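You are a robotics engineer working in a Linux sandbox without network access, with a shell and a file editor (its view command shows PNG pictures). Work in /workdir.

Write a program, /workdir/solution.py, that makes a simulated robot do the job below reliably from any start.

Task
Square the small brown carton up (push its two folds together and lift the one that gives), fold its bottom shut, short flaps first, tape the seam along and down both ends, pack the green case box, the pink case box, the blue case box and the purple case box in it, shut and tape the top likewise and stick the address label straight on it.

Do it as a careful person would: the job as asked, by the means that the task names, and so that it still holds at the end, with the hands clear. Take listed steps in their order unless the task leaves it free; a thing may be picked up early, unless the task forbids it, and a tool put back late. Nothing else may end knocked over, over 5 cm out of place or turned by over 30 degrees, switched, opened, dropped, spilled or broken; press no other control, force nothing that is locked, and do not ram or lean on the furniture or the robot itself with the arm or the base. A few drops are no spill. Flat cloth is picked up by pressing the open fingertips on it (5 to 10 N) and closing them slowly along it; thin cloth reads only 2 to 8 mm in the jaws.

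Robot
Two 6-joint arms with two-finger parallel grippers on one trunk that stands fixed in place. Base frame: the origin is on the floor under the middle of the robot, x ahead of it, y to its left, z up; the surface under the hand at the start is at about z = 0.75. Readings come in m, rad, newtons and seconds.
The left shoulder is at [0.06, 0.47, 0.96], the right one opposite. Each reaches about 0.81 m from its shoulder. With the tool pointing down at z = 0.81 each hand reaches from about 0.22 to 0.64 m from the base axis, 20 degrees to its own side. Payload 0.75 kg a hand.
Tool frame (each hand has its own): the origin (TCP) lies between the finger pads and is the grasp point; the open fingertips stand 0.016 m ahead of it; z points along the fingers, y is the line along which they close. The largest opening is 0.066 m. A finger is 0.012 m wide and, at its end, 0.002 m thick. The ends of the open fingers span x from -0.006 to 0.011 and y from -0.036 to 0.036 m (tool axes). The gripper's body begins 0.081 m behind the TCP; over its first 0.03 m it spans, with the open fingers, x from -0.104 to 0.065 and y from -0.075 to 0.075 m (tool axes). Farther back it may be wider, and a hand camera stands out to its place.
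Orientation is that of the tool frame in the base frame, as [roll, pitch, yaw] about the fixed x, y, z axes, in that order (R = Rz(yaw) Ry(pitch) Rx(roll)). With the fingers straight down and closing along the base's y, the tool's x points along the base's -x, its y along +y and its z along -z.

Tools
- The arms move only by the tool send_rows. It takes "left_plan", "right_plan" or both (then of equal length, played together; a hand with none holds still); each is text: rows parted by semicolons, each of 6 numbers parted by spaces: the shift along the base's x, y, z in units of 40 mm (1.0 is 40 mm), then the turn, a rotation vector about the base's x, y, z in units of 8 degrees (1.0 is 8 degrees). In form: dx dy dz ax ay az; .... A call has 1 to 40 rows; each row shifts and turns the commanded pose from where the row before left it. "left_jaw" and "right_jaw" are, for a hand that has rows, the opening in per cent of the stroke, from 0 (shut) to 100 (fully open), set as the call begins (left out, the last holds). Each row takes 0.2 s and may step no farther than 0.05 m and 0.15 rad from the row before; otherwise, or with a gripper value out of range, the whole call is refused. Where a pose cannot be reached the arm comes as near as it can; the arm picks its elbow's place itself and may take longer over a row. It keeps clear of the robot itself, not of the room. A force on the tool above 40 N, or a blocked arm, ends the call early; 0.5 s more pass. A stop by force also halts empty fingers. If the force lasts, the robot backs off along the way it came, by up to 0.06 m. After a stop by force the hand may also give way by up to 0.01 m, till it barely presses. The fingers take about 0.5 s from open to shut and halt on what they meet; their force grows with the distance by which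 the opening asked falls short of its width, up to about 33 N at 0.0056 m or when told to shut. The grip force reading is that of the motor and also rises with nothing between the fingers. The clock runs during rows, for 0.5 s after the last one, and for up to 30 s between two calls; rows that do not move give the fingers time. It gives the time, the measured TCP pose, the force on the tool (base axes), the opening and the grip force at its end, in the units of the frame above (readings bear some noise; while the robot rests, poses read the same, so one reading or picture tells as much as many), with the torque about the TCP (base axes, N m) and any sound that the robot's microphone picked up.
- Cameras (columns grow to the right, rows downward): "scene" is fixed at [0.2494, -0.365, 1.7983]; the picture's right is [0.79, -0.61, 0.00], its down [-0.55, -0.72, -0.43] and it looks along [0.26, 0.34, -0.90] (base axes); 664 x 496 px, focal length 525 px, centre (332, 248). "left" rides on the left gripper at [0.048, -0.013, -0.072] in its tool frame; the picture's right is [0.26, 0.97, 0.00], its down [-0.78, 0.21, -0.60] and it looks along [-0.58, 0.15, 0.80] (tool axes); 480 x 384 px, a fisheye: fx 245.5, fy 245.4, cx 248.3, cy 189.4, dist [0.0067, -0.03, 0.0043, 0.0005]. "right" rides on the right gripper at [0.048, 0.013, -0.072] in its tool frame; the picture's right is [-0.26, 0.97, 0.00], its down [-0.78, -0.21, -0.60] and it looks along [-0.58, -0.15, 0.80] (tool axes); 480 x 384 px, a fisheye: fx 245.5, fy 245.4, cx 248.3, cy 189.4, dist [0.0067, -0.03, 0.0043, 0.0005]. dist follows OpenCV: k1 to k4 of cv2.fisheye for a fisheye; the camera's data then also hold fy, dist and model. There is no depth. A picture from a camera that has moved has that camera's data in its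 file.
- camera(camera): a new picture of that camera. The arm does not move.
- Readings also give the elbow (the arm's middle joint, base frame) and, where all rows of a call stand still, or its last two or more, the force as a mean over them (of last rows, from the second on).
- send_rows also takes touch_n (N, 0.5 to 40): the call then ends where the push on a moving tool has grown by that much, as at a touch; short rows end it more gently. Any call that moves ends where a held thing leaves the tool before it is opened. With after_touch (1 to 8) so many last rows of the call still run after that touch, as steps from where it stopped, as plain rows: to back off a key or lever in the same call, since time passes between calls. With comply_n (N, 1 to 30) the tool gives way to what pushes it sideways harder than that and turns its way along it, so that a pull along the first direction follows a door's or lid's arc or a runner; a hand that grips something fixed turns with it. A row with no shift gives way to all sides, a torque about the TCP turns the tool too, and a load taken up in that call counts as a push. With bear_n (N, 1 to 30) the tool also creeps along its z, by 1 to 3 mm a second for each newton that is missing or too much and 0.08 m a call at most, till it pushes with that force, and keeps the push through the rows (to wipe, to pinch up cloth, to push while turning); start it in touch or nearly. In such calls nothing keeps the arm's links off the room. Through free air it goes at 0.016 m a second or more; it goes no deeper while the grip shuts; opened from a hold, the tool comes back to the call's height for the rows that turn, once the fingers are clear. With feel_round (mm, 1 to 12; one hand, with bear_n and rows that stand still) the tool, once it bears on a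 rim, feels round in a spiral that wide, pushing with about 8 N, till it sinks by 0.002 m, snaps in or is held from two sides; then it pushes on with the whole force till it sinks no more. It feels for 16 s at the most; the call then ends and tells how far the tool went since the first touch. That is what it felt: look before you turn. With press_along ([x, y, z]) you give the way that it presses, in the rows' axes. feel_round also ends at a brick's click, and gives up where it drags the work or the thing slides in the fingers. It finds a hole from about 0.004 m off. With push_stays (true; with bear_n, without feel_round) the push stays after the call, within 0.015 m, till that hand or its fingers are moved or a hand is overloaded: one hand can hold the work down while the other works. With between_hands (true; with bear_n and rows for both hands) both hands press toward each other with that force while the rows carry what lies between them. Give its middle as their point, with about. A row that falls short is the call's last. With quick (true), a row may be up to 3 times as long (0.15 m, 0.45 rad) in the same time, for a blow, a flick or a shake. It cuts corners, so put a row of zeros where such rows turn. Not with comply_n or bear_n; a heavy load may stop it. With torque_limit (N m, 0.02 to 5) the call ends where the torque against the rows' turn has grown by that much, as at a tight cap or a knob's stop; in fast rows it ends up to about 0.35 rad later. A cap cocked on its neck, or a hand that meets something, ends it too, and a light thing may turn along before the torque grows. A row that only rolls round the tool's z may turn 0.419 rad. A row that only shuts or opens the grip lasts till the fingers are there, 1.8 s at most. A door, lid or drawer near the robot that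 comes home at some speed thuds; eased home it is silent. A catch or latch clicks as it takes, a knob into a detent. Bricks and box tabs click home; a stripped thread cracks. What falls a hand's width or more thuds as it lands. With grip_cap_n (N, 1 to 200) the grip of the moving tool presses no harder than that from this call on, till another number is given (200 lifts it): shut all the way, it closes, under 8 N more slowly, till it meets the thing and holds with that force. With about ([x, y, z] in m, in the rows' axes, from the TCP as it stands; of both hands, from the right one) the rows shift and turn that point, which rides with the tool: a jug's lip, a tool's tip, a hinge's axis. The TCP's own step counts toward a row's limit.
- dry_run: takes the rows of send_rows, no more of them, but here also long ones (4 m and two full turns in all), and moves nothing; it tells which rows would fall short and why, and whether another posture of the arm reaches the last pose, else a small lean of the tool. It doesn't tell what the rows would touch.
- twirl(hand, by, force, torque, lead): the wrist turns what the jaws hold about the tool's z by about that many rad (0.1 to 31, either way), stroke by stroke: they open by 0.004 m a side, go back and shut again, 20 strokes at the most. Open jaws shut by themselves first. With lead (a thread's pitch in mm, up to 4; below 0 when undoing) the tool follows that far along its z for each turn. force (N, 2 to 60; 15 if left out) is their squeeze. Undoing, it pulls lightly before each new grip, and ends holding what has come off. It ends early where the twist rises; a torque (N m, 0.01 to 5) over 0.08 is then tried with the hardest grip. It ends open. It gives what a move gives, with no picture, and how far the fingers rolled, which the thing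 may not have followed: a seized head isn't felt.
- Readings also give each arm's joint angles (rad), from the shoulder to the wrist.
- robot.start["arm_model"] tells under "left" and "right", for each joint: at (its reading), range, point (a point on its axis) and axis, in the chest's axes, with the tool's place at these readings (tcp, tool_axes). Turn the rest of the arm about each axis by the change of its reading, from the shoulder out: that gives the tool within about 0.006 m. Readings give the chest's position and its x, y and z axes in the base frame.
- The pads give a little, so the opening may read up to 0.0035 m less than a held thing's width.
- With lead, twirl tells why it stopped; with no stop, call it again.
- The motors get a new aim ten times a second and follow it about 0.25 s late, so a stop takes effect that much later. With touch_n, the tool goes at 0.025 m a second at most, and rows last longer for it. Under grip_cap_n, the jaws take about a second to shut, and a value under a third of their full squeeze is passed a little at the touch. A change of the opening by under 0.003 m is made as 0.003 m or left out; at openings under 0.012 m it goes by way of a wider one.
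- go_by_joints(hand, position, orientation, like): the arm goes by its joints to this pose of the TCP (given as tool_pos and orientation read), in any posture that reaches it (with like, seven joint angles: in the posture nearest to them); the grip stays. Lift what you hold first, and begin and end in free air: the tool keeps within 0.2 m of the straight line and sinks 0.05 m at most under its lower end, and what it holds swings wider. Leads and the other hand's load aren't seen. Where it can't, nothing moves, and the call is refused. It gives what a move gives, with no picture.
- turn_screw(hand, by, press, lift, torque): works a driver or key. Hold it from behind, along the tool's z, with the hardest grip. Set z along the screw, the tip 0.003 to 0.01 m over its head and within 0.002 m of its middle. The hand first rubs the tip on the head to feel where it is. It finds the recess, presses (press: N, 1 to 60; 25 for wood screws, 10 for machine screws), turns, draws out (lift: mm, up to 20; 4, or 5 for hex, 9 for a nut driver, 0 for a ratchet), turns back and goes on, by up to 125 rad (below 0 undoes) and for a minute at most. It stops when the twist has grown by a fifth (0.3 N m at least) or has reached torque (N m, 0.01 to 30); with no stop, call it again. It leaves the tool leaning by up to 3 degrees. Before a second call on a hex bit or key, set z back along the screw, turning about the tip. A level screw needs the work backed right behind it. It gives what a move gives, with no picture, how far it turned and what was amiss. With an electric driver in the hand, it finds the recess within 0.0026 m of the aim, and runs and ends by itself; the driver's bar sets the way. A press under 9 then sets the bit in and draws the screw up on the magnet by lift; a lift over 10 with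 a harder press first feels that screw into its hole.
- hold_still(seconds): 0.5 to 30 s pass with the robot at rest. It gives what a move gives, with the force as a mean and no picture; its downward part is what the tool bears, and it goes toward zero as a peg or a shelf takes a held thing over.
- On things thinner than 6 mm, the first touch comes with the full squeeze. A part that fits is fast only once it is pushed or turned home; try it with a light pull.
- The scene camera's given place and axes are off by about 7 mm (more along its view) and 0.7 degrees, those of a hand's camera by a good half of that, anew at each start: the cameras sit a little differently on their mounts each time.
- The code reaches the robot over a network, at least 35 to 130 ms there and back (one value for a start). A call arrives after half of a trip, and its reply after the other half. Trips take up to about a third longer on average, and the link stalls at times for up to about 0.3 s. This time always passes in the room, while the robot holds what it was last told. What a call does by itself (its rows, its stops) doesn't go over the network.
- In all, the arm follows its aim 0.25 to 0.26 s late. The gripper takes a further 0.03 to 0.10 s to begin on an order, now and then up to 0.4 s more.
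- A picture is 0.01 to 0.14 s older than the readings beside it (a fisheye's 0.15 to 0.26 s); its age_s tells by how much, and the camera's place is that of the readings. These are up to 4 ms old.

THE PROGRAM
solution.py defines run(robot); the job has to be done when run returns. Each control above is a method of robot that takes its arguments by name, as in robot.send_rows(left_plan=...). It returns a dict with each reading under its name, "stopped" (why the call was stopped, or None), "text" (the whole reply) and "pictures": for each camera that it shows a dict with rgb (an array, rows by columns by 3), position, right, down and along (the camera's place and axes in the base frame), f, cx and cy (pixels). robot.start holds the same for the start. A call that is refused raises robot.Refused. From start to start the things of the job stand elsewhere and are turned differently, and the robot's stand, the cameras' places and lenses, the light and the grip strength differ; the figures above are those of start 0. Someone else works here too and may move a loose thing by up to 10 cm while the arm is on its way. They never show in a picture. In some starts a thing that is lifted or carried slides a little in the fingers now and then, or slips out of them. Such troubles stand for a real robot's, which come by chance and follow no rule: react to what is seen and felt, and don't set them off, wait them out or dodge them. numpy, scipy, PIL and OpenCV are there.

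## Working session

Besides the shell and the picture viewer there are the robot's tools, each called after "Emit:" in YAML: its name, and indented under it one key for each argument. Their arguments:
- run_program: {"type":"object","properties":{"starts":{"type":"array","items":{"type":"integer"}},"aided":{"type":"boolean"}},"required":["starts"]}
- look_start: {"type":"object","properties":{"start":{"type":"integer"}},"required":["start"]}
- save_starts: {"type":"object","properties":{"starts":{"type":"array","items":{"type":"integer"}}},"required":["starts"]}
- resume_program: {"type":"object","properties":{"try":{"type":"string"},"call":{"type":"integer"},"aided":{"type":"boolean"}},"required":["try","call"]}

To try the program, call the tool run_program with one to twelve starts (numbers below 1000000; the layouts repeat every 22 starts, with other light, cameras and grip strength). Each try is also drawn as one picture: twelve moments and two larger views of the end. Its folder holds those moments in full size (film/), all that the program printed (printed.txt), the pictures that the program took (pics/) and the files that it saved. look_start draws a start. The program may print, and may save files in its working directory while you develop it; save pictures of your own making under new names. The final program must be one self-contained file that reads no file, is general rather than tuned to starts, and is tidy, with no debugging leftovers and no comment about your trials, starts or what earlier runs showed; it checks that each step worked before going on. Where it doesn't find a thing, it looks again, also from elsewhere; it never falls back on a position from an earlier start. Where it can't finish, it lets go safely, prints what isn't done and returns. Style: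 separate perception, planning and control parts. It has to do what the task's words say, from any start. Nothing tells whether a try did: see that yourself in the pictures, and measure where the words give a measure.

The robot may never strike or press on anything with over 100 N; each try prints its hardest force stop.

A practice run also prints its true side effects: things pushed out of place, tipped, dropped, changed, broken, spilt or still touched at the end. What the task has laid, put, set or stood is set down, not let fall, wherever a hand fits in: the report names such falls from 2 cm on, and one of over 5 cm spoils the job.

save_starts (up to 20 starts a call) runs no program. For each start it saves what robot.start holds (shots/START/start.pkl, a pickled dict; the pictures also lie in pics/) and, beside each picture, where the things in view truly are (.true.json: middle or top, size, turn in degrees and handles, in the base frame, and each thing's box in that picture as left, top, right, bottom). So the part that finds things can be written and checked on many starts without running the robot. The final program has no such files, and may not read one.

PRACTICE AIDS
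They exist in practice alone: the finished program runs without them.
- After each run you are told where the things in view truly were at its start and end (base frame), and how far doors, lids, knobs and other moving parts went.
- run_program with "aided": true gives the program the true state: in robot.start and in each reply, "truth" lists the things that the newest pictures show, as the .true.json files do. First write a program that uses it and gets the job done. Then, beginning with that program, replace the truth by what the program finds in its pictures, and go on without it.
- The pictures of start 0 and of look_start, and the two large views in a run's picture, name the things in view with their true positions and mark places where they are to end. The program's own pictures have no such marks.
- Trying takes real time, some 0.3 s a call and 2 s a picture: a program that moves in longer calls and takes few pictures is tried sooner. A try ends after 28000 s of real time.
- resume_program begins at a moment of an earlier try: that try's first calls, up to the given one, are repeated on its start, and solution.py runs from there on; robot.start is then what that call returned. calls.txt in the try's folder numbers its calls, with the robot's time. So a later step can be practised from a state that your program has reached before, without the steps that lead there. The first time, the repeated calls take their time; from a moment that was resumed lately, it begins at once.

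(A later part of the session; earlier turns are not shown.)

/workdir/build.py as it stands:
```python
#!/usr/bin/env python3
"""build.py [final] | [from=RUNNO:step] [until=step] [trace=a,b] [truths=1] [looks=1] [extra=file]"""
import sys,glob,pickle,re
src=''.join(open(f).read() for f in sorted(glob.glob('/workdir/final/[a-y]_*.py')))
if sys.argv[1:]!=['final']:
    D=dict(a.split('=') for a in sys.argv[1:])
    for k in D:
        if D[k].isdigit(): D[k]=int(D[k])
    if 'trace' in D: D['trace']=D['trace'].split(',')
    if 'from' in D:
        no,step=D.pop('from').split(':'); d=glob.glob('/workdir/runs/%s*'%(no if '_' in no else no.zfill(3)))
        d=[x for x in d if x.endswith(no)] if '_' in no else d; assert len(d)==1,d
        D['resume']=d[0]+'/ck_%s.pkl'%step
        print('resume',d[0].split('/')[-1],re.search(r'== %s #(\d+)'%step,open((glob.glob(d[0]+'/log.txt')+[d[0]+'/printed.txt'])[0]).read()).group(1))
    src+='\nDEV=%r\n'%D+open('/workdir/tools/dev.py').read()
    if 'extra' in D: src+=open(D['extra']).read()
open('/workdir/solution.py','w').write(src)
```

```bash
cd /workdir; cat final/j_taping.py
```

```text
# ======================================================================================
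# The steps: taping
# ======================================================================================

GUN_WEIGHT = 3.5
SETTLED_TILT = 52
ROLLER = 0.0115
WALL = END + ROLLER
DEPTH = 0.044
LEAST_DEPTHS = (0.052, 0.052, 0.032)
LOW_ROLLER = 0.837
NOD = 0.0027
MOST_REGRIPS = 3
SIGHTED_DOUBT = (0.002, 0.001, 0.002, 1, 3, 1)


def gun_grip(tilt):
    """The tool's pose in the gun's frame: deep and from behind, so that the handle's tail bears on the hand."""
    axes = frame([sin(tilt), 0, -cos(tilt)], -Y)
    return np.array([-0.19, GUN_HANDLE[1], 0]) + axes[:, 2] * 0.0106, axes


class Taping(Skill):
    """Works the tape gun with the right hand."""

    def __init__(self, body, scout):
        super().__init__(body, scout)
        self.gun_place = self.gripped_at = None
        self.line = self.steer = 0.0
        self.loose, self.regrips = False, 0
        self.taped, self.sealed, self.rejected = set(), set(), collections.Counter()

    def _gun_at(self, along, height, slope, aside=0.0):
        """The tool's pose with the roller so far from the middle of the top, and the handle raised by `slope`."""
        carton = self.carton
        forward = -carton.along * cos(slope) - Z * sin(slope)
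        axes = np.column_stack([forward, np.cross(carton.near, forward), carton.near])
        return self.holding('right', (carton.at(along, aside, TOP + height), axes))

    def _ready(self):
        return self._gun_at(-END - 0.07, 0.03, 68)

    def _at_gun(self, tilt, skew):
        """The tool's poses over the lying gun's handle and on it."""
        place, axes = compose(rigid_pose(self.world['gun']), gun_grip(tilt))
        return [(place + Z * height, rz(skew) @ axes) for height in (0.055, 0.025, 0)]

    def _lies_at(self, place, within, turned):
        return norm(self.world['gun'][:2] - place[:2]) < within and abs(wrap(self.world['gun'][3] - place[3])) < turned

    @staticmethod
    def _raised(q):
        """The arm swung up from the shoulder: near the gun's place the wrist is too straight for a plain lift."""
        return q - np.radians([0, 19, 0, 0, 0, 0])

    def take_gun(self):
        """Takes the gun up. Unless it has been dropped there, the place where it lies is the one to go back to."""
        body, arm = self.body, self.arms['right']
        skews = (0, -3, 3, -6, 6) + (-12, 12) * ('gun' in self.world.fallen)
        options = [(abs(tilt - 41) / 10 + abs(skew) / 6, tilt, skew) for tilt in (33, 37, 41, 43) for skew in skews]
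        before = self.world['gun']
        grip = body.approach('right', self._at_gun, options, 0.05, -0.005, without=['gun'])
        if not self.still_there('gun', before, 'right', 'scene'):
            return
        above, near, on = self._at_gun(*grip)
        body.move(0.03, right=near)
        body.settle('right', within=0.002, tries=2)
        if not (self.still_there('gun', self.world['gun'], 'right', 'scene', leave=('right', above))
                and self.reach_in('right', on, above)):
            return
        body.move(jaws={'right': 0}, grip=200, rest=1.0)
        if not 0.016 < arm.gap < 0.027:
            raise Trouble('the tape gun was not gripped')
        if 'gun' not in self.world.fallen:
            self.gun_place, self.gripped_at = self.world['gun'], arm.goal
        arm.load = Load('gun', inverse(gun_grip(SETTLED_TILT)), GUN, GUN_BALLS, GUN_WEIGHT,
                        self._raised(self.gripped_at))
        self.world.forget('gun')
        self.scout.lying.discard('gun')
        body.move(0.04, right=self._raised(arm.goal), rest=2)
        self._check_gun()

    def _check_gun(self):
        """Tells whether the hand's camera shows how the gun lies. If it has slid, it has to be taken anew."""
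        arm, seen = self.arms['right'], self.check_load('right')
        gun = GUN.placed(*compose(arm.pose, arm.load.pose))
        if self.regrips < MOST_REGRIPS and filled(self.scout.view, gun) < 0.88:
            self.loose, self.regrips = True, self.regrips + 1
            raise Trouble('the tape gun has slid in the fingers')
        return seen

    def _hold_flaps(self):
        """The left fingertips press both long flaps shut near the left end."""
        body = self.body

        def make(height, pitch, force=0):
            return (*with_tip(self.carton.at(0.088, 0, TOP + height), pointing(-self.carton.along, pitch)), -Z * force)

        body.approach('left', lambda: [make(0.075, 38), make(0, 26)], [(0,)], WIDE, without=['carton'])
        self.confirm()
        body.move(left=make(0.055, 38))
        body.settle('left')
        body.move(0.03, left=[make(0.035, 36, 3), make(0.015, 32, 8), make(0.004, 26, 20)])
        self.world.expect('carton', self.carton.but(upper=90).numbers, FOLDED_DOUBT)
        self.scout.sees('carton', carton_doubt(place=0.004, yaw=2, long=3), 'scene')

    def _hold_side(self):
        """The left fingertips press the carton down at its far side, clear of the gun."""
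        def make(yaw, pitch, height=0.03, force=0):
            carton = self.carton
            axes = pointing(rz(yaw) @ carton.near, pitch)
            return [(*with_tip(carton.at(-0.01, -0.058, TOP + height), axes), -Z * force)]

        options = [(abs(yaw) / 30 + abs(pitch - 30) / 20, yaw, pitch)
                   for yaw in (0, 15, 30, 45) for pitch in (25, 32, 40)]
        chosen = self.body.approach('left', make, options, 0)
        self.body.move(left=make(*chosen, 0.012))
        self.body.settle('left')
        self.body.move(0.03, left=make(*chosen, 0.004, 18))

    def _lift_left(self):
        arm = self.arms['left']
        self.body.move(0.04, left=[(*arm.wanted, np.zeros(3)), shifted(arm.wanted, Z * 0.055)])

    def _aim(self, camera):
        """Takes up where the gun is: the right camera shows how it lies in the fingers, and the other one
        where that puts the roller against the carton."""
        seen = self._check_gun()
        if not self.check_load('right', camera, SIGHTED_DOUBT if seen else HELD_DOUBT, self.carton.shape) and not seen:
            raise Trouble('the tape gun is not to be seen in the hand')

    def _roll(self, *steps, speed=0.025):
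        """Each step: the roller's place along and over the top, the handle's slope, and the push inward and down.
        The gun nods in the fingers under the push. After each step the roller is steered back to its line.
        Gives the sounds: tape rips as it pays out and snaps as it parts."""
        carton, arm = self.carton, self.arms['right']
        self.body.listen()
        for a, height, slope, inward, down in steps:
            push, across = carton.along * inward - Z * down, carton.along * sin(slope) - Z * cos(slope)
            pose = shifted(self._gun_at(a, height, slope, self.line + self.steer), across * NOD * (push @ across))
            self.body.move(speed, 20, right=(*pose, push))
            off = (compose(arm.pose, arm.load.pose)[0] - carton.middle) @ carton.near - self.line
            self.steer = np.clip(self.steer - 0.6 * off, -0.015, 0.015)
        return self.body.listen()

    def _up_first_wall(self):
        """Starts the strip halfway down the right end wall; where it does not take, tries again a little aside."""
        body = self.body
        for self.line in (0, 0.007, -0.007):
            body.travel('right', nearest('right', self._ready(), np.zeros(6)))
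            self._aim('left')
            body.move(right=[self._gun_at(-WALL - 0.04, -DEPTH, 80),
                             self._gun_at(-WALL - 0.012, -DEPTH, 84, self.line)])
            body.settle('right')
            self.steer = 0.0
            self._roll((-WALL, -DEPTH, 84, 2.5, 0), (-WALL, -DEPTH, 84, 5, 0))
            if 'rip' in self._roll((-WALL, -0.03, 83, 5, 0), (-WALL, -0.015, 80, 5, 0), (-WALL, -0.003, 77, 4.5, 0)):
                return
            self._roll((-WALL - 0.015, -0.005, 77, 0, 0), (-WALL - 0.05, 0.02, 70, 0, 0))
        raise Trouble('the tape does not take')

    def _along_seam(self):
        """Tells whether the tape ran all the way. Once it holds the flaps, the left hand moves out of its way."""
        heard = [self._roll((-WALL, 0.005, 74, 4, 0), (-WALL + 0.004, 0.02, 68, 2.5, 0), (-END + 0.008, 0.02, 64, 1, 0),
                            (-END + 0.012, ROLLER, 62, 1, 7), (-0.085, ROLLER, 60, 1, 7), (-0.055, ROLLER, 58, 1, 7),
                            speed=0.04)]
        self._lift_left()
        self.body.move(left=shifted(self.arms['left'].wanted, -self.carton.near * 0.14 + self.carton.along * 0.02))
        self._hold_side()
        heard += [self._roll((a, ROLLER, slope, 1, 7), speed=0.05)
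                  for a, slope in ((-0.02, 54), (0.03, 46), (0.08, 36), (0.112, 26))]
        return all('rip' in sounds and 'snap' not in sounds for sounds in heard)

    def _down_second_wall(self):
        """Swings wide of the edge, where the roller would catch between the flaps, and rolls down the wall. Where the
        tape is not heard to run all the way down, aims anew and presses harder. Tells whether it ran at all."""
        def down(height, gap, push):
            """The handle rises as far as it must to keep the hand over the robot's base."""
            too_low = max(0, LOW_ROLLER - self.carton.middle[2] - TOP - height)
            return WALL + gap, height, 10 + 220 * too_low, -push, push / 5

        self._roll((WALL - 0.005, ROLLER, 20, 0, 5), (WALL + 0.012, 0.012, 15, 0, 1), (WALL + 0.022, 0, 12, 0, 0))
        heard = ''
        for line, push in ((0, 8), (0.007, 9), (-0.005, 10)):
            heard += self._roll(down(-0.014, 0.022, 0))
            self._aim('scene')
            self.line, self.steer = line, 0.0
            heard += self._roll(down(-0.020, 0.016, 0))
            self.body.settle('right', within=0.002, tries=2)
            upper = self._roll(down(-0.020, 0.008, 0), down(-0.020, 0, 3), down(-0.020, 0, push), down(-0.030, 0, push))
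            lower = self._roll(down(-0.040, 0, push), down(-0.050, 0, push))
            if 'rip' not in lower:
                lower += self._roll(down(-0.057, 0, push))
            heard += upper + lower + self._roll(down(-0.050, 0.012, 0))
            if 'rip' in lower or upper.count('rip') > 1:
                return True
            if 'snap' in heard:
                return False
        return 'rip' in heard

    def tape(self, end):
        """Rolls the tape up the right end wall, along the seam and down the left end wall, and pulls it off."""
        self.scout.park('right')
        self._hold_flaps()
        self._up_first_wall()
        whole = [self._along_seam(), self._down_second_wall()]
        self._roll((WALL + 0.06, -0.02, 25, 0, 0), (WALL + 0.115, 0.04, 36, 0, 0), speed=0.05)
        self._lift_left()
        self.scout.park('left')
        if all(whole):
            self.taped.add(end)

    def put_gun(self):
        """Lays the gun down where it was taken from."""
        body, arm = self.body, self.arms['right']
        self.scout.park('right')
        self.check_load('right')
        fingers = inverse(arm.load.pose)[0]
        down = shifted(fk('right', self.gripped_at),
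                       rigid_pose(self.gun_place)[1] @ (fingers - gun_grip(SETTLED_TILT)[0]))
        body.move(0.04, right=nearest('right', shifted(down, Z * 0.022), self.gripped_at))
        body.settle('right', within=0.003, tries=1)
        for height in (0.015, 0.008, 0.001):
            if arm.lag[2] < 0.005:
                body.move(0.03, right=shifted(down, Z * height))
        down = shifted(arm.wanted, Z * max(0, arm.lag[2] - 0.003))
        arm.load, self.loose = None, False
        self.scout.lying.add('gun')
        self.world.expect('gun', self.gun_place, LYING_DOUBT)
        body.move(0.02, right=down, rest=0.4)
        body.move(jaws={'right': 0.05}, rest=0.8)
        body.move(right=shifted(down, Z * 0.025))
        body.move(right=(arm.goal + self._raised(arm.goal)) / 2)
        self.scout.park('right')
        self.scout.locate('gun', 2 * LYING_DOUBT)
        (self.world.fallen.discard if self._lies_at(self.gun_place, 0.03, 18) else self.world.fallen.add)('gun')

    def _measure(self, hand):
        """Looks at that hand's end of the carton, from one side after another. Gives how far the tape reaches down
        there and how much of the seam it is seen to cover."""
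        face = END_FLAP[hand]
        for roll, swing in itertools.product((0, 30, -30), (30, 15, 45)):
            spot = self.carton.hinges[face]
            if self.scout.look_from(hand, *spot[:2], 0.25, heading(self.carton.out[face]) - swing, 36, roll, spot[2]):
                depth = tape_on(self.scout.view, self.carton, face)
                if depth is not None:
                    return depth, tape_on(self.scout.view, self.carton, 'top') or 0
        raise Trouble('the tape is not to be seen')

    def inspect(self, end):
        """Looks the strip over; where it falls short, another is laid. After two such, shorter ends will do."""
        self.scout.locate('carton', self.doubt)
        from_above = tape_on(self.scout.view, self.carton, 'top') or 0
        depths, shares = zip(*[self._measure(hand) for hand in HANDS])
        self.scout.park(*HANDS)
        if min(depths) >= LEAST_DEPTHS[min(self.rejected[end], 2)] and max(from_above, *shares) > 0.9:
            self.sealed.add(end)
        else:
            self.taped.discard(end)
            self.rejected[end] += 1
```

```bash
cd /workdir; python3 tools/wrap.py; awk 'length>120' final/*.py; ./build.py final; wc -l solution.py; cp solution.py /tmp/final_131.py; timeout 550 python3 tools/mock2.py 0-5 2>&1 | tail -20
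```

```text
2918 solution.py
120 120 126 121 84 120  1 (22s)  pack:1927 l reach 14.1; take:2690 l feeder -1.8; take:2694 l feeder -19.8
```

```bash
cd /workdir; grep -n "GUN" final/c_things.py final/d_planning.py | head -40; sed -n 1,140p final/c_things.py; cat runs/130_start99/printed.txt runs/131_start99/printed.txt 2>/dev/null | head -60
```

```text
final/c_things.py:126:GUN_ROLL = np.array([-0.105, 0.0595, 0.0])
final/c_things.py:127:GUN_HANDLE = np.array([-0.230, 0.034, 0.0])
final/c_things.py:128:GUN_HEIGHT = TABLE + 0.029
final/c_things.py:129:GUN = Shape.joined([Shape.drum(GUN_ROLL, 0.054, 0.048, 'tape', 18), Shape.drum(GUN_ROLL, 0.038, 0.050, 'red'),
final/c_things.py:130:                    Shape.block(GUN_HANDLE, (0.127, 0.019, 0.029), 'red'),
final/c_things.py:135:BUILD = {'carton': carton_shape, 'gun': rigid(GUN), 'feeder': rigid(FEEDER),
final/c_things.py:235:NEAREST_WALL, WALL_BEYOND_GUN = -0.61, 0.18
final/c_things.py:406:            guesses = [[*(at - rz(yaw) @ GUN_ROLL)[:2], GUN_HEIGHT, yaw, 0, 0] for yaw in range(0, 360, 20)
final/d_planning.py:12:GUN_BALLS = np.array([[*GUN_ROLL + rz(a) @ X * 0.03, 0.033] for a in range(0, 360, 60)]
# ---- The things of the job; the numbers of each begin with x, y, height and yaw ----------

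CARD = 0.0035
HALF_LENGTH, HALF_WIDTH = 0.120, 0.085
LONG_RIM, SHORT_RIM = 0.0505, 0.047
FLAP = 0.085
TOP, END = LONG_RIM + CARD, HALF_LENGTH + CARD
LEFT, NEAR, RIGHT, FAR = range(4)
CARTON_NUMBERS = {'place': [0, 1], 'lift': 2, 'yaw': 3, 'roll': 4, 'shear': 5, 'upper': [6, 7, 8, 9],
                  'short': [6, 8], 'long': [7, 9], 'lower': [10, 11, 12, 13]}
FLAT_CARTON = [0, 0, 0, 0, -90, -88] + [0] * 8
FOLDS = ((0, 0, 0), (40, 0, 0), (78, 0, 0), (87, 20, 0), (87, 45, 0), (87, 54, 25), (88, 54, 54), (90, 90, 90))
BOX = np.array([0.100, 0.054, 0.038])
COLOURS = ('green', 'pink', 'blue', 'purple')
LABEL = np.array([0.114, 0.076])
LABEL_ON_FEEDER = np.array([-0.026, 0.0, 0.0752])
PINCH_DEPTH = 0.013


class Carton:
    """The carton, from x, y, lift, yaw, roll, shear and the angles of its four upper and four lower flaps.

    At roll 0 it stands on an end, its long way along the yawed y axis. At roll -90 it lies on a long wall with
    the 'upper' flaps toward the robot. Shear is 0 when it is square and -88 when it is flat. A flap is at 0 in
    line with its wall and at 90 when shut. The lowest point is `lift` above the table."""

    def __init__(self, numbers):
        self.numbers = np.array(numbers, float)
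        x, y, lift, self.yaw, self.roll, self.shear = self.numbers[:6]
        self.upper, self.lower = self.numbers[6:10], self.numbers[10:]
        self.along, self.near, self.up = (rz(self.yaw) @ ry(self.roll) @ np.column_stack([Y, -X, Z])).T
        side, end = self.along, self.near * cos(self.shear) - self.along * sin(self.shear)
        end_out = self.along * cos(self.shear) + self.near * sin(self.shear)
        walls = np.array([side * HALF_LENGTH, end * HALF_WIDTH, -side * HALF_LENGTH, -end * HALF_WIDTH])
        out, halves = np.array([end_out, self.near, -end_out, -self.near]), np.roll(walls, -1, 0)
        rims = np.array([[SHORT_RIM], [LONG_RIM]] * 2) * self.up
        panels = [np.stack([walls - halves - rims + out * CARD / 2, 2 * halves, 2 * rims], 1)]
        halves = halves * (1 - 0.003 / np.linalg.norm(halves, axis=1, keepdims=True))
        for way, angles in ((1, self.upper), (-1, self.lower)):
            c, s = np.cos(np.radians(angles))[:, None], np.sin(np.radians(angles))[:, None]
            corner = walls - halves + way * rims + (out * c + way * self.up * s) * CARD / 2
            panels.append(np.stack([corner, 2 * halves, FLAP * (way * self.up * c - out * s)], 1))
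        shape = Shape(np.concatenate(panels), ['card'] * 12, [CARD] * 12)
        heights = shape.panels[:, :, 2]
        lowest = (heights[:, 0] + np.minimum(heights[:, 1:], 0).sum(1) - np.abs(shape.normals[:, 2]) * CARD / 2).min()
        self.middle = np.array([x, y, TABLE + lift - lowest])
        self.shape = shape.placed(self.middle, np.eye(3))
        self.hinges, self.out = self.middle + walls + rims, out

    @property
    def is_flat(self):
        return self.shear < -80

    def at(self, along, near, up):
        return self.middle + self.along * along + self.near * near + self.up * up

    def on_flap(self, flap, angle, radius, gap=0.0):
        """The point over the middle of an upper flap's outer face, were it at that angle, and the face's normal."""
        normal = self.out[flap] * cos(angle) + self.up * sin(angle)
        outward = self.up * cos(angle) - self.out[flap] * sin(angle)
        return self.hinges[flap] + radius * outward + (CARD + gap) * normal, normal

    def but(self, **changes):
        """The same carton with some of its numbers changed."""
        numbers = self.numbers.copy()
        for name, value in changes.items():
            numbers[CARTON_NUMBERS[name]] = value
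        return Carton(numbers)

    def turned_over(self):
        return self.but(roll=0, shear=-self.shear, upper=self.lower[[0, 3, 2, 1]], lower=self.upper[[0, 3, 2, 1]])

    def after_mishap(self):
        """This state, and the others in which a step that went wrong may have left it."""
        states = [self]
        if self.numbers[6:].max() < 20:
            states += [self.but(roll=-90, shear=shear) for shear in (-88, -70, -50, -25, 0)]
            states.append(self.but(roll=0, shear=0))
        for shut in (self, self.turned_over()):
            if shut.upper.min() > 85 and shut.lower.max() < 20:
                states += [shut.but(roll=roll) for roll in (0, -90, 90)] + [shut.turned_over()]
        if not self.roll:
            states += [self.but(upper=(short, near, short, far)) for short, near, far in FOLDS]
        return states


def carton_doubt(**doubts):
    doubt = np.zeros(14)
    for name, value in doubts.items():
        doubt[CARTON_NUMBERS[name]] = value
    return doubt


def carton_shape(numbers):
    return Carton(numbers).shape


def rigid_pose(numbers):
    """The pose of a rigid thing, from x, y, z, yaw, pitch and roll."""
    return np.array(numbers[:3]), rz(numbers[3]) @ ry(numbers[4]) @ rx(numbers[5])


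def rigid_numbers(pose):
    return np.r_[pose[0], Rotation.from_matrix(pose[1]).as_euler('ZYX', degrees=True)]


def rigid(shape):
    return lambda numbers: shape.placed(*rigid_pose(numbers))


def box_size(width):
    """A box's frame has x along its length; its seventh number is its width, which tells what side it lies on."""
    return np.array([BOX[0], width, BOX[1] + BOX[2] - width])


def box_shape(colour, numbers):
    return Shape.block((0, 0, 0), box_size(numbers[6]), colour).placed(*rigid_pose(numbers))


def resting_box(x, y, yaw, width, pitch=0):
    """The numbers of a box on the table; at pitch 90 it stands on end."""
    return np.array([x, y, TABLE + box_size(width)[0 if pitch else 2] / 2, yaw, pitch, 0, width])


# The tape gun's frame has its origin in the roller; the handle lies along -x, and the tape runs under -y.
GUN_ROLL = np.array([-0.105, 0.0595, 0.0])
GUN_HANDLE = np.array([-0.230, 0.034, 0.0])
GUN_HEIGHT = TABLE + 0.029
GUN = Shape.joined([Shape.drum(GUN_ROLL, 0.054, 0.048, 'tape', 18), Shape.drum(GUN_ROLL, 0.038, 0.050, 'red'),
                    Shape.block(GUN_HANDLE, (0.127, 0.019, 0.029), 'red'),
                    Shape.drum((0, 0, 0), 0.0115, 0.052, 'dark', 8)])
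LABEL_SHAPE = Shape([([*-LABEL / 2, 0], LABEL[0] * X, LABEL[1] * Y)], ['white'], [0])
FEEDER = Shape.joined([Shape.block((0.0045, 0, 0.0368), (0.107, 0.118, 0.0736), 'slate'),
                       LABEL_SHAPE.placed(LABEL_ON_FEEDER, np.eye(3))])
BUILD = {'carton': carton_shape, 'gun': rigid(GUN), 'feeder': rigid(FEEDER),
         **{colour: functools.partial(box_shape, colour) for colour in COLOURS}}


def hanging_label():
    """The label as it droops from the fingers that pinch its end."""
start0 F 6 -6 2 a -0.1  gun yaw -34.0 tilt 90 | [('', -35.0, [0.482, -0.083]), ('left wall', None, [0.335, -0.087])]
in1 F 10 -8 2 a -0.4  
in2 F 13 -9 1 a -1.3  
in3 F 14 -9 1 a -1.8  
in4 F 14 -8 1 a -1.9  
in5 F 16 -9 -1 a -2.5  
in6 F 17 -8 -0 a -2.8  
in7 F 17 -8 -1 a -5.1  
in8 F 18 -7 1 a -6.3 rip gun yaw -33.0 tilt 91 | [('', -35.0, [0.482, -0.083]), ('left wall', None, [0.335, -0.087])]
start0 F 6 -6 2 a -0.1  gun yaw -34.0 tilt 90 | [('', -35.0, [0.482, -0.083]), ('left wall', None, [0.335, -0.087])]
yaw+1.5_1 F 10 -13 0 a -1.3  gun yaw -33.0 tilt 90 | [('', -35.0, [0.482, -0.083]), ('left wall', None, [0.335, -0.087])]
yaw+1.5_2 F 9 -13 1 a -1.4  gun yaw -32.0 tilt 90 | [('', -35.0, [0.482, -0.083]), ('left wall', None, [0.335, -0.087])]
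yaw+1.5_3 F 10 -12 1 a -1.6  gun yaw -31.0 tilt 91 | [('', -35.0, [0.482, -0.083]), ('left wall', None, [0.335, -0.087])]
yaw+1.5_4 F 9 -12 1 a -1.4  gun yaw -29.0 tilt 90 | [('', -35.0, [0.482, -0.083]), ('left wall', None, [0.335, -0.087])]
yaw-1.5_5 F -5 6 -1 a -1.5  gun yaw -31.0 tilt 89 | [('', -35.0, [0.482, -0.083]), ('left wall', None, [0.335, -0.087])]
yaw-1.5_6 F -6 7 -1 a -1.6  gun yaw -32.0 tilt 89 | [('', -35.0, [0.482, -0.083]), ('left wall', None, [0.335, -0.087])]
yaw-1.5_7 F -6 7 0 a -1.0  gun yaw -34.0 tilt 89 | [('', -35.0, [0.482, -0.083]), ('left wall', None, [0.335, -0.087])]
yaw-1.5_8 F -5 8 1 a -0.5  gun yaw -35.0 tilt 89 | [('', -35.0, [0.482, -0.083]), ('left wall', None, [0.335, -0.087])]
yaw-1.5_9 F -6 8 0 a -0.5  gun yaw -37.0 tilt 89 | [('', -35.0, [0.482, -0.083]), ('left wall', None, [0.335, -0.087])]
yaw-1.5_10 F -4 7 -0 a -0.6  gun yaw -38.0 tilt 89 | [('', -35.0, [0.482, -0.083]), ('left wall', None, [0.335, -0.087])]
yaw-1.5_11 F -5 7 -0 a -0.3  gun yaw -40.0 tilt 90 | [('', -35.0, [0.482, -0.083]), ('left wall', None, [0.335, -0.087])]
yaw-1.5_12 F -4 8 0 a -0.5  gun yaw -42.0 tilt 89 | [('', -35.0, [0.482, -0.083]), ('left wall', None, [0.335, -0.087])]
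```

```bash
cd /workdir; cat tools/rips.py; python3 tools/rips.py 125 112 110 2>&1 | head -80
```

```text
import sys,re,glob
for d in sorted(sum([glob.glob('/workdir/runs/%s_start*'%r) for r in sys.argv[1:]],[])):
    L=open(d+'/log.txt').read().split('\n'); last=0; ev=[]
    cams={int(l.split()[0]) for l in open(d+'/calls.txt') if 'camera' in l and l.split()[0].isdigit()}
    for l in L:
        m=re.match(r'== (\S+) #(\d+)',l)
        if m:
            if re.match(r'(bottom|top)_tape',m[1]):
                e=dict(ev); print(d.split('/')[-1][:3],d.split('start')[-1].rjust(2),m[1][:1]+m[1][-1].strip('e').ljust(1),''.join('c' if k in cams else e.get(k,'.') for k in range(last+1,int(m[2]))))
            last=int(m[2]); ev=[]
        m=re.match(r'\s+#(\d+) heard (.*)',l)
        if m: ev.append((int(m[1]),'B' if 'rip' in m[2] and 'snap' in m[2] else 'r' if 'rip' in m[2] else 'S' if 'snap' in m[2] else '?'))
110 47 b  .c...c...c.c.r..r.r..rrr..........rrrr.....c.c....r......c.c.....r...S....
110 47 t  .c...c..c.c.....rrr....rrr.......rrrr.....c.c...r..r..S....
110 59 b  .c.....c..c.c..r.r.r...rrr........rrrr.....c.c...r..r..S....
110 59 t  .c...c..c.c..r..rr...rrr..........rrrr.....c.c..r........c.c.....r.B.S....
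110 60 b  .c...c...c.c....r..rr...rrr..........rrrr.....c.c...r...r..S....
110 60 t  .c.....c..c.c....rr.rr....rr..........rrrr.....c.c..r...r..S....
110 61 b  .c.....c...c.c.r..r....rrr........rrrr.....c.c..r..r...S....
110 61 t  .c...c..c.c...rr.r...rrr........rrrr.....c.c..r.r.r..S....
110 62 b  .c...c...c.c.....rr.r...rrr........rrrr.....c.c..r..r...S....
110 62 t  .c.....c..c.c.....rr.r...rrr........rrrrr....c.c..r..r.B.S....
110 63 b  .c...c..c.c..rr.....rrr.........rrrr.....c.c....rr...S....
110 63 t  .c.....c..c.c.....rr.r...rrr.......rrrr.....c.c..r...r..S....
110 64 b  .c...c...c.c....rr....rrr........rrrr.....c.c..r..r...S....
110 64 t  .c.....c..c.c.....rr.....rrr..........rrrr.....c.c..r...r..S....
110 65 b  .c...c...c.c...rr.r...rrr..........rrrr.....c.c..r..r...S....
110 65 t  .c.....c..c.c...rr.r...rrr........rrrr.....c.c..r...r..S....
112 66 b  .c...c...c.c....r.r....rrr.r......rrrr.....c.c..r.r......c.c...rr......c.c..r..r...S....
112 66 t  .c...c..c.c...r.r.r...rrr.........rrrr.....c.c...r....r.S....
112 67 b  .c...c...c.c....rr.r...rrr........rrrr.....c.c..r..r...S....
112 67 t  .c.....c..c.c.r.rr....rrr.........rrrr.....c.c..r........c.c...........c.c...........c.c..........S....
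112 67 t2 .c...c..c.c.....rrr....rrr.......rrrr.....c.c...r.......c.c...........c.c...........c.c..........S....
112 67 t3 .c.....c..c.c......
112 68 b  .c....c...c.c....rr.....rrr........rrrr.....c.c..r........c.c...........c.c...........c.c..........S....
112 68 b2 .c.....c...c.c....r.r.....rrr........rrrr.....c.c...........c.c......r..S....
112 68 t  .c...c..c.c.....rr.....rrr........rrrr.....c.c..r........c.c...........c.c...........c.c..........S....
112 68 t2 .c.....c..c.c......r.....rrr..........rrrr.....c.c...........c.c...r.......c.c...........c.c..........S....
112 68 t3 .c...c..c.c.....r.......c.c......r.....rrr........rrrr.....c.c...........c.c...........c.c...........c.c..........S....
112 68 t4 ...c....c..c.c.....r.r....rrr..........rrrr.....c.c...........c.c...........c.c...........c.c..........S....
112 68 t5 ...c...c..c.c.....r.......c.cS....r.r...rrr.........rrrr.....c.c...r.......c.c...........c.c...........c.c..........S....
112 70 b  .c.....c..c.c..r.rr...rrr.......rrrrr.....c.c..r..r...S....
112 70 t  .c....c..c.c.....r.rr...rrr..........rrrr.....c.c..rr..r..S....
112 71 b  .c.....c...c.c.....rr.....rrr..........rrrrr....c.c..r..r...S....
112 71 t  .c.....c..c.c.....rr.r...rrr..........rrrrr....c.c..r..rB..S....
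112 74 b  .c...c..c.c..rr.r...rrr..........rrrr.....c.c...r.r...S....
112 74 t  .c...c..c.c....rr.r...rrr........rrrr.....c.c..r...r..S....
112 76 b  .c....c..c.c.r.rr....rrr........rrrr.....c.c..r..r...S....
112 76 t  .c.....c..c.c.....rr..r..rrr..........rrrr.....c.c..r........c.c........B.S....
112 76 t2 .c...c..c.c.....rr.....rrr..........rrrrr....c.c..r..rB..S....
112 86 b  .c...c...c.c.r.r.r...rrr..........rrrr.....c.c...r.r...S....
112 86 t  .c...c..c.c..r.r.r...rrr.......rrrr.....c.c..r........c.c...........c.c...........c.c..........S....
112 86 t2 .c...c..c.c.....rrr....rrr.......rrrr.....c.c...r..r..S....
125 100 b  .c....c...c.c....rr.r...rrr........rrrr.....c.c...r..r...S....
125 100 t  .c...c..c.c...r..r....rrr........rrrr.....c.c...r.r.r..S....
125 101 b  .c.....c..c.c.....rr.....r.r........rrrrr....c.c...r..r...S....
125 101 t  ..c....c..c.c.....rr.r....rr..........rrrr.....c.c...r...r..S....
125 102 b  .c.....c...c.c.....r.r....rrr........rrrrr....c.c....r.r...S....
125 102 t  .c...c..c.c.....rr.....rrr.......rrrr.....c.c...r.rB..S....
125 89 b  .c....c...c.c.....r.r.r...rr.........rrrr.....c.c...r.r...S....
125 89 t  .c....c..c.c..r.rr..r..rr........rrrr.....c.c...r..r..S....
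125 90 b  .c...c...c.c.....rr.r...rrr.........rrrr.....c.c...r..r...S....
125 90 t  .c...c..c.c..r.r.r...rrr........rrrr.....c.c.....r..r..S....
125 91 b  .c...c...c.c.....r.r....rrr........rrrr.....c.c...r..r...S....
125 91 t  .c.....c..c.c.....rrr....rrr.........rrrr.....c.c...r..r.B.S....
125 94 b  .c...c...c.c..r.r.....rrr........rrrr.....c.c...r..r...S....
125 94 t  .c...c..c.c....rrr....rrr..........rrrr.....c.c...rr..r..S....
125 95 b  .c.....c...c.c....r..r....rrr........rrrr.....c.c....r..r...S....
125 95 t  .c.....c..c.c.....r.rr...rrr..........rrrr.....c.c....r.r..S....
125 97 b  .c...c...c.c...r..rr...rrr........rrrr.....c.c......r......c.c...rr.....S....
125 97 t  .c....c..c.c...rr.r...rrr........rrrrr....c.c...r.rr.B.S....
125 99 b  .c...c...c.c....rr....rrr..........rrrr.....c.c....r.r...S....
125 99 t  .c....c..c.c....rr...r..rr.......rrrr.....c.c.....r.......c.c.............c.c...........S....
125 99 t2 .c.....c..c.c..rr.....rrr....r...rrrr.....c.c.....r......c.c.............c.c.......r...S....
```

```bash
cd /workdir; cat final/e_control.py
```

```text
# ======================================================================================
# Control: soft joints with sag and friction, and the cameras
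# ======================================================================================

ROW_TIME = 0.2
STIFFNESS = np.array([170, 200, 350, 70, 300, 20.0])
SAG = np.array([0, 3.9, 1.5, 15, 7, 0]) * 1e-3
PLAY = np.array([2.2, 10, 6.8, 2.2, 4, 2.2]) * 1e-3
PLAY_UNDER_LOAD = np.array([0, 1.25, 0, 0, 0, 0]) * 1e-3
MOST_TRIM = np.array([0.01] * 3 + [0.07] * 3)


class Halt(Trouble):
    """The robot ended a move early."""


class Arm:
    """One arm: its true joint angles as wanted and as read, and the pose that the robot aims at."""

    def __init__(self, hand, world):
        self.hand, self.world = hand, world
        self.reading = self.goal = self.aim = self.anchor = None
        self.push, self.side, self.trim = np.zeros(3), np.ones(6), np.zeros(6)
        self.opening = self.gap = WIDE
        self.load = None

    @property
    def joints(self):
        return self.reading + self.world.offsets(self.hand)

    @property
    def pose(self):
        return fk(self.hand, self.joints)

    @property
    def wanted(self):
        return fk(self.hand, self.goal)

    @property
    def lag(self):
        """How far the hand is off its wanted place."""
        return self.pose[0] - self.wanted[0]

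    def balls(self, opening=None):
        balls = hand_balls(self.hand, self.gap if opening is None else opening)
        return balls if self.load is None else np.vstack([balls, placed_balls(self.load.balls, self.load.pose)])

    def rest_here(self):
        """After a stop the robot aims at the pose that it reads."""
        self.goal = self.anchor = self.joints
        self.aim, self.push, self.trim = fk(self.hand, self.reading), np.zeros(3), np.zeros(6)

    def aim_for(self, q, push):
        """The pose to command so that the arm gets to q and pushes with that force there."""
        (at, axes), points, joint_axes = chain(self.hand, q)

        def torque(place, force):
            return (np.cross(joint_axes, place - points) * force).sum(1)

        elbow, wrist = points[2:4]
        weight = (torque(0.3 * points[1] + 0.7 * elbow, -7.8 * Z) * (np.arange(6) < 2)
                  + torque((elbow + wrist) / 2, -7.4 * Z) * (np.arange(6) < 3)
                  + torque(wrist + axes @ [-0.008, 0, 0.085], -7.4 * Z))
        if self.load is None:
            target = q + torque(at + axes[:, 2] * TIP, push) / STIFFNESS
        else:
            target = q + (torque(at + axes @ self.load.pose[0], push)
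                          + torque(at + axes @ self.load.middle, self.load.weight * Z)) / STIFFNESS
        moved = (target - self.anchor) * self.side
        self.side = np.where(moved < -0.0015, -self.side, self.side)
        self.anchor = np.where((moved > 0) | (moved < -0.0015), target, self.anchor)
        lead = self.side * (PLAY + PLAY_UNDER_LOAD * np.abs(weight)) - SAG * weight
        at, axes = fk(self.hand, target + lead - self.world.offsets(self.hand))
        return at + self.trim[:3], turn(self.trim[3:]) @ axes

    def leg(self, step, speed, spin):
        """For a step, given as joint angles or as (place, axes[, push]): its count of rows, and its points."""
        start, pose, pushed = self.goal, self.wanted, self.push
        straight = isinstance(step, tuple)
        end = step[:2] if straight else fk(self.hand, step)
        push = np.array(step[2], float) if straight and len(step) > 2 else np.zeros(3)
        far, angle = norm(end[0] - pose[0]), norm(rotvec(end[1] @ pose[1].T))
        if not straight:
            change = np.abs(step - start)
            far, angle = max(far, change[:3].max() * 0.4), max(angle, change.max())

        def point(share):
            q = nearest(self.hand, between(pose, end, share), self.goal) if straight else start + (step - start) * share
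            if q is None or np.abs(q - self.goal).max() > 1.0:
                raise Trouble(f'the {self.hand} arm cannot follow its way')
            self.goal, self.push = q, pushed + (push - pushed) * share
            return self.aim_for(q, self.push)

        time = max(far / speed, math.degrees(angle) / spin, norm(push - pushed) / 25)
        return max(1, math.ceil(time / ROW_TIME - 1e-6)), point


class Load:
    """A held thing: its pose in the tool's frame, its shape, the balls that wrap it, and its weight.
    `rest` are joint angles at which it can be held out of the way."""

    def __init__(self, name, pose, shape, balls, weight, rest=None):
        self.name, self.pose, self.shape, self.balls, self.weight, self.rest = name, pose, shape, balls, weight, rest

    @property
    def middle(self):
        return self.pose[0] + self.pose[1] @ self.balls[:, :3].mean(0)


class Body:
    """Both arms and the cameras."""

    def __init__(self, robot, world):
        self.robot, self.world = robot, world
        self.arms = {hand: Arm(hand, world) for hand in HANDS}
        self.heard, self.adrift = '', set(HANDS)
        self._read(robot.start)
        for arm in self.arms.values():
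            arm.rest_here()

    def _read(self, reply):
        for hand, arm in self.arms.items():
            arm.reading = np.delete(np.array(reply[f'{hand}_joint angles'], float), 2)
            arm.gap = reply[f'{hand}_finger_gap']
        self.heard += str(reply.get('heard') or '')

    def _send(self, aims, openings, options):
        """Sends each hand through its list of commanded poses. Card that merely brushes past both fingers
        makes the robot stop as for a lost load; the move then goes on from there."""
        arms, last = [self.arms[hand] for hand in aims], [self.arms[hand].aim for hand in aims]
        rows, short = [], set()
        for k, poses in enumerate(zip(*aims.values())):
            steps = np.array([np.r_[(p - q) / 0.04, rotvec(R @ S.T) / math.radians(8)]
                              for (p, R), (q, S) in zip(poses, last)])
            parts = math.ceil(max(np.linalg.norm(steps.reshape(-1, 3), axis=1).max() / 1.04, 1e-3))
            rows, last = rows + [(k, steps / parts)] * parts, poses
        for hand, opening in openings.items():
            self.arms[hand].opening = opening
            options = {**options, f'{hand}_jaw': min(100.0, 100 * opening / WIDE)}
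        for first in range(0, len(rows), 40):
            plans = {f'{hand}_plan': '; '.join(' '.join(f'{v:.5f}' for v in steps[i])
                                               for _, steps in rows[first:first + 40])
                     for i, hand in enumerate(aims)}
            reply = self.robot.send_rows(**plans, **options)
            self._read(reply)
            short.update(hand for hand in aims if f'{hand} hand out of reach' in reply['text'])
            if not reply['stopped']:
                continue
            self.adrift.update(aims)
            brushed = re.search(r'row (\d+) \((left|right) hand\): the held thing left', reply['stopped'])
            if not brushed or self.arms[brushed[2]].load is not None:
                for arm in arms:
                    arm.rest_here()
                raise Halt(reply['stopped'])
            for arm in arms:
                arm.aim = fk(arm.hand, arm.reading)
            k = rows[min(first + int(brushed[1]), len(rows)) - 1][0]
            return self._send({hand: poses[k:] for hand, poses in aims.items()}, openings, options)
        for arm, pose in zip(arms, last):
            arm.aim = arm.aim_for(arm.joints, arm.push) if arm.hand in short else pose
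        self.adrift |= short

    def move(self, speed=0.06, spin=30, jaws=None, rest=0, grip=None, **ways):
        """Takes the hands through their steps together. `jaws` are openings; `rest` is a time at the end."""
        ways = {hand: way if isinstance(way, list) else [way] for hand, way in ways.items()}
        arms = [self.arms[hand] for hand in HANDS if hand in ways or hand in (jaws or {})]
        before = [(arm.goal, arm.push, arm.side, arm.anchor) for arm in arms]
        aims = {arm.hand: [] for arm in arms}
        try:
            for k in range(max(map(len, ways.values()), default=0)):
                legs = {hand: self.arms[hand].leg(way[k], speed, spin) for hand, way in ways.items() if k < len(way)}
                count = max(rows for rows, _ in legs.values())
                for arm, share in itertools.product(arms, np.arange(1, count + 1) / count):
                    so_far = aims[arm.hand]
                    so_far.append(legs[arm.hand][1](share) if arm.hand in legs else (so_far or [arm.aim])[-1])
        except Trouble:
            for arm, state in zip(arms, before):
                arm.goal, arm.push, arm.side, arm.anchor = state
            raise
        for arm in arms:
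            aims[arm.hand] += (aims[arm.hand] or [arm.aim])[-1:] * max(round(rest / ROW_TIME), not ways)
        self._send(aims, jaws or {}, {} if grip is None else {'grip_cap_n': grip})

    def settle(self, *hands, within=0.0015, tries=3):
        """In free air: takes out what the hands are still off their wanted poses."""
        for _ in range(tries):
            aims = {}
            for arm in (self.arms[hand] for hand in hands):
                (at, axes), (want_at, want_axes) = arm.pose, arm.wanted
                if norm(tip_of(arm.pose) - tip_of(arm.wanted)) > within or norm(rotvec(axes @ want_axes.T)) > 0.015:
                    short = arm.goal - arm.joints
                    arm.side = np.where(np.abs(short) > 0.003, np.sign(short), arm.side)
                    missing = np.r_[want_at - at, rotvec(want_axes @ axes.T)]
                    arm.trim = np.clip(arm.trim + 0.8 * missing, -MOST_TRIM, MOST_TRIM)
                    aims[arm.hand] = [arm.aim_for(arm.goal, arm.push)]
            if not aims:
                return
            self._send(aims, {}, {})

    def room(self, hand, without=(), opening=None, bare=False):
        """The room as the hand finds it now, but for the named things or the other arm; `bare` leaves its load out."""
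        arm, other = self.arms[hand], self.arms[OTHER[hand]]
        shapes = [self.world.shape(name) for name in self.world.things if name not in without]
        other_arm = None if other.hand in without else arm_balls(other.hand, other.joints, other.balls())
        top = None if arm.load is None else arm.load.pose[1][:, 2]
        balls = hand_balls(hand, opening) if bare else arm.balls(opening)
        return Room(hand, balls, shapes, self.world.wall, other_arm, top)

    def _by_joints(self, hand, q):
        """Has the robot itself take the arm to q by its joints, after which its aim is known. Tells whether it did."""
        arm = self.arms[hand]
        place, axes = arm.aim_for(q, np.zeros(3))
        try:
            reply = self.robot.go_by_joints(hand=hand, position=place.tolist(), like=np.insert(q, 2, 0).tolist(),
                                            orientation=Rotation.from_matrix(axes).as_euler('xyz').tolist())
        except self.robot.Refused:
            return False
        self._read(reply)
        if reply['stopped']:
            arm.rest_here()
            raise Halt(reply['stopped'])
        arm.goal, arm.aim, arm.push = q, (place, axes), np.zeros(3)
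        self.adrift.discard(hand)
        return True

    def travel(self, hand, goal, opening=None):
        """Takes a hand through free air to those joint angles. Rows cannot lead the wrist through its straight
        position, so that part of the way is gone by the joints."""
        arm, jaws = self.arms[hand], None if opening is None else {hand: opening}
        speed, spin = (0.16, 36) if arm.load is None else (0.1, 25)
        for _ in range(3):
            room = self.room(hand, opening=max(arm.gap, opening or 0))
            way, arm.trim = [arm.goal, *free_way(room, arm.goal, goal)], np.zeros(6)
            if hand in self.adrift and room.clearance(arm.joints) > 0.03:
                self._by_joints(hand, arm.goal)
            steps = []
            for a, b in zip(way, way[1:]):
                if a[4] * b[4] < 0:
                    before, after = (a + (b - a) * np.clip((a[4] - side * np.sign(a[4])) / (a[4] - b[4]), 0, 1)
                                     for side in (0.3, -0.3))
                    self.move(speed, spin, jaws, **{hand: steps + [before]})
                    self._by_joints(hand, after)
                    steps = []
                steps.append(b)
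            self.move(speed, spin, jaws, **{hand: steps})
            off = arm.joints - goal
            if abs(goal[4]) < 0.3:
                off[[3, 5]] = off[3] + off[5]
            if np.abs(off).max() < 0.25:
                return
            arm.goal = arm.anchor = arm.joints
        raise Trouble(f'the {hand} arm did not get where it was sent')

    def approach(self, hand, make, options, opening=None, least=0.004, **room):
        """Chooses among the options and goes to the first pose of the best. Gives that option's arguments."""
        arguments, q, _ = choose(self.room(hand, opening=opening, **room), make, options, self.arms[hand].goal, least)
        self.travel(hand, q, opening)
        return arguments

    def listen(self):
        """The sounds since this was last asked."""
        heard, self.heard = self.heard, ''
        return heard

    def wait(self, seconds):
        self._read(self.robot.hold_still(seconds=seconds))

    def view(self, camera):
        picture = self.robot.camera(camera=camera)['pictures'][camera]
        return self.world.view(camera, picture, self.arms[camera].reading if camera in HANDS else None)
```

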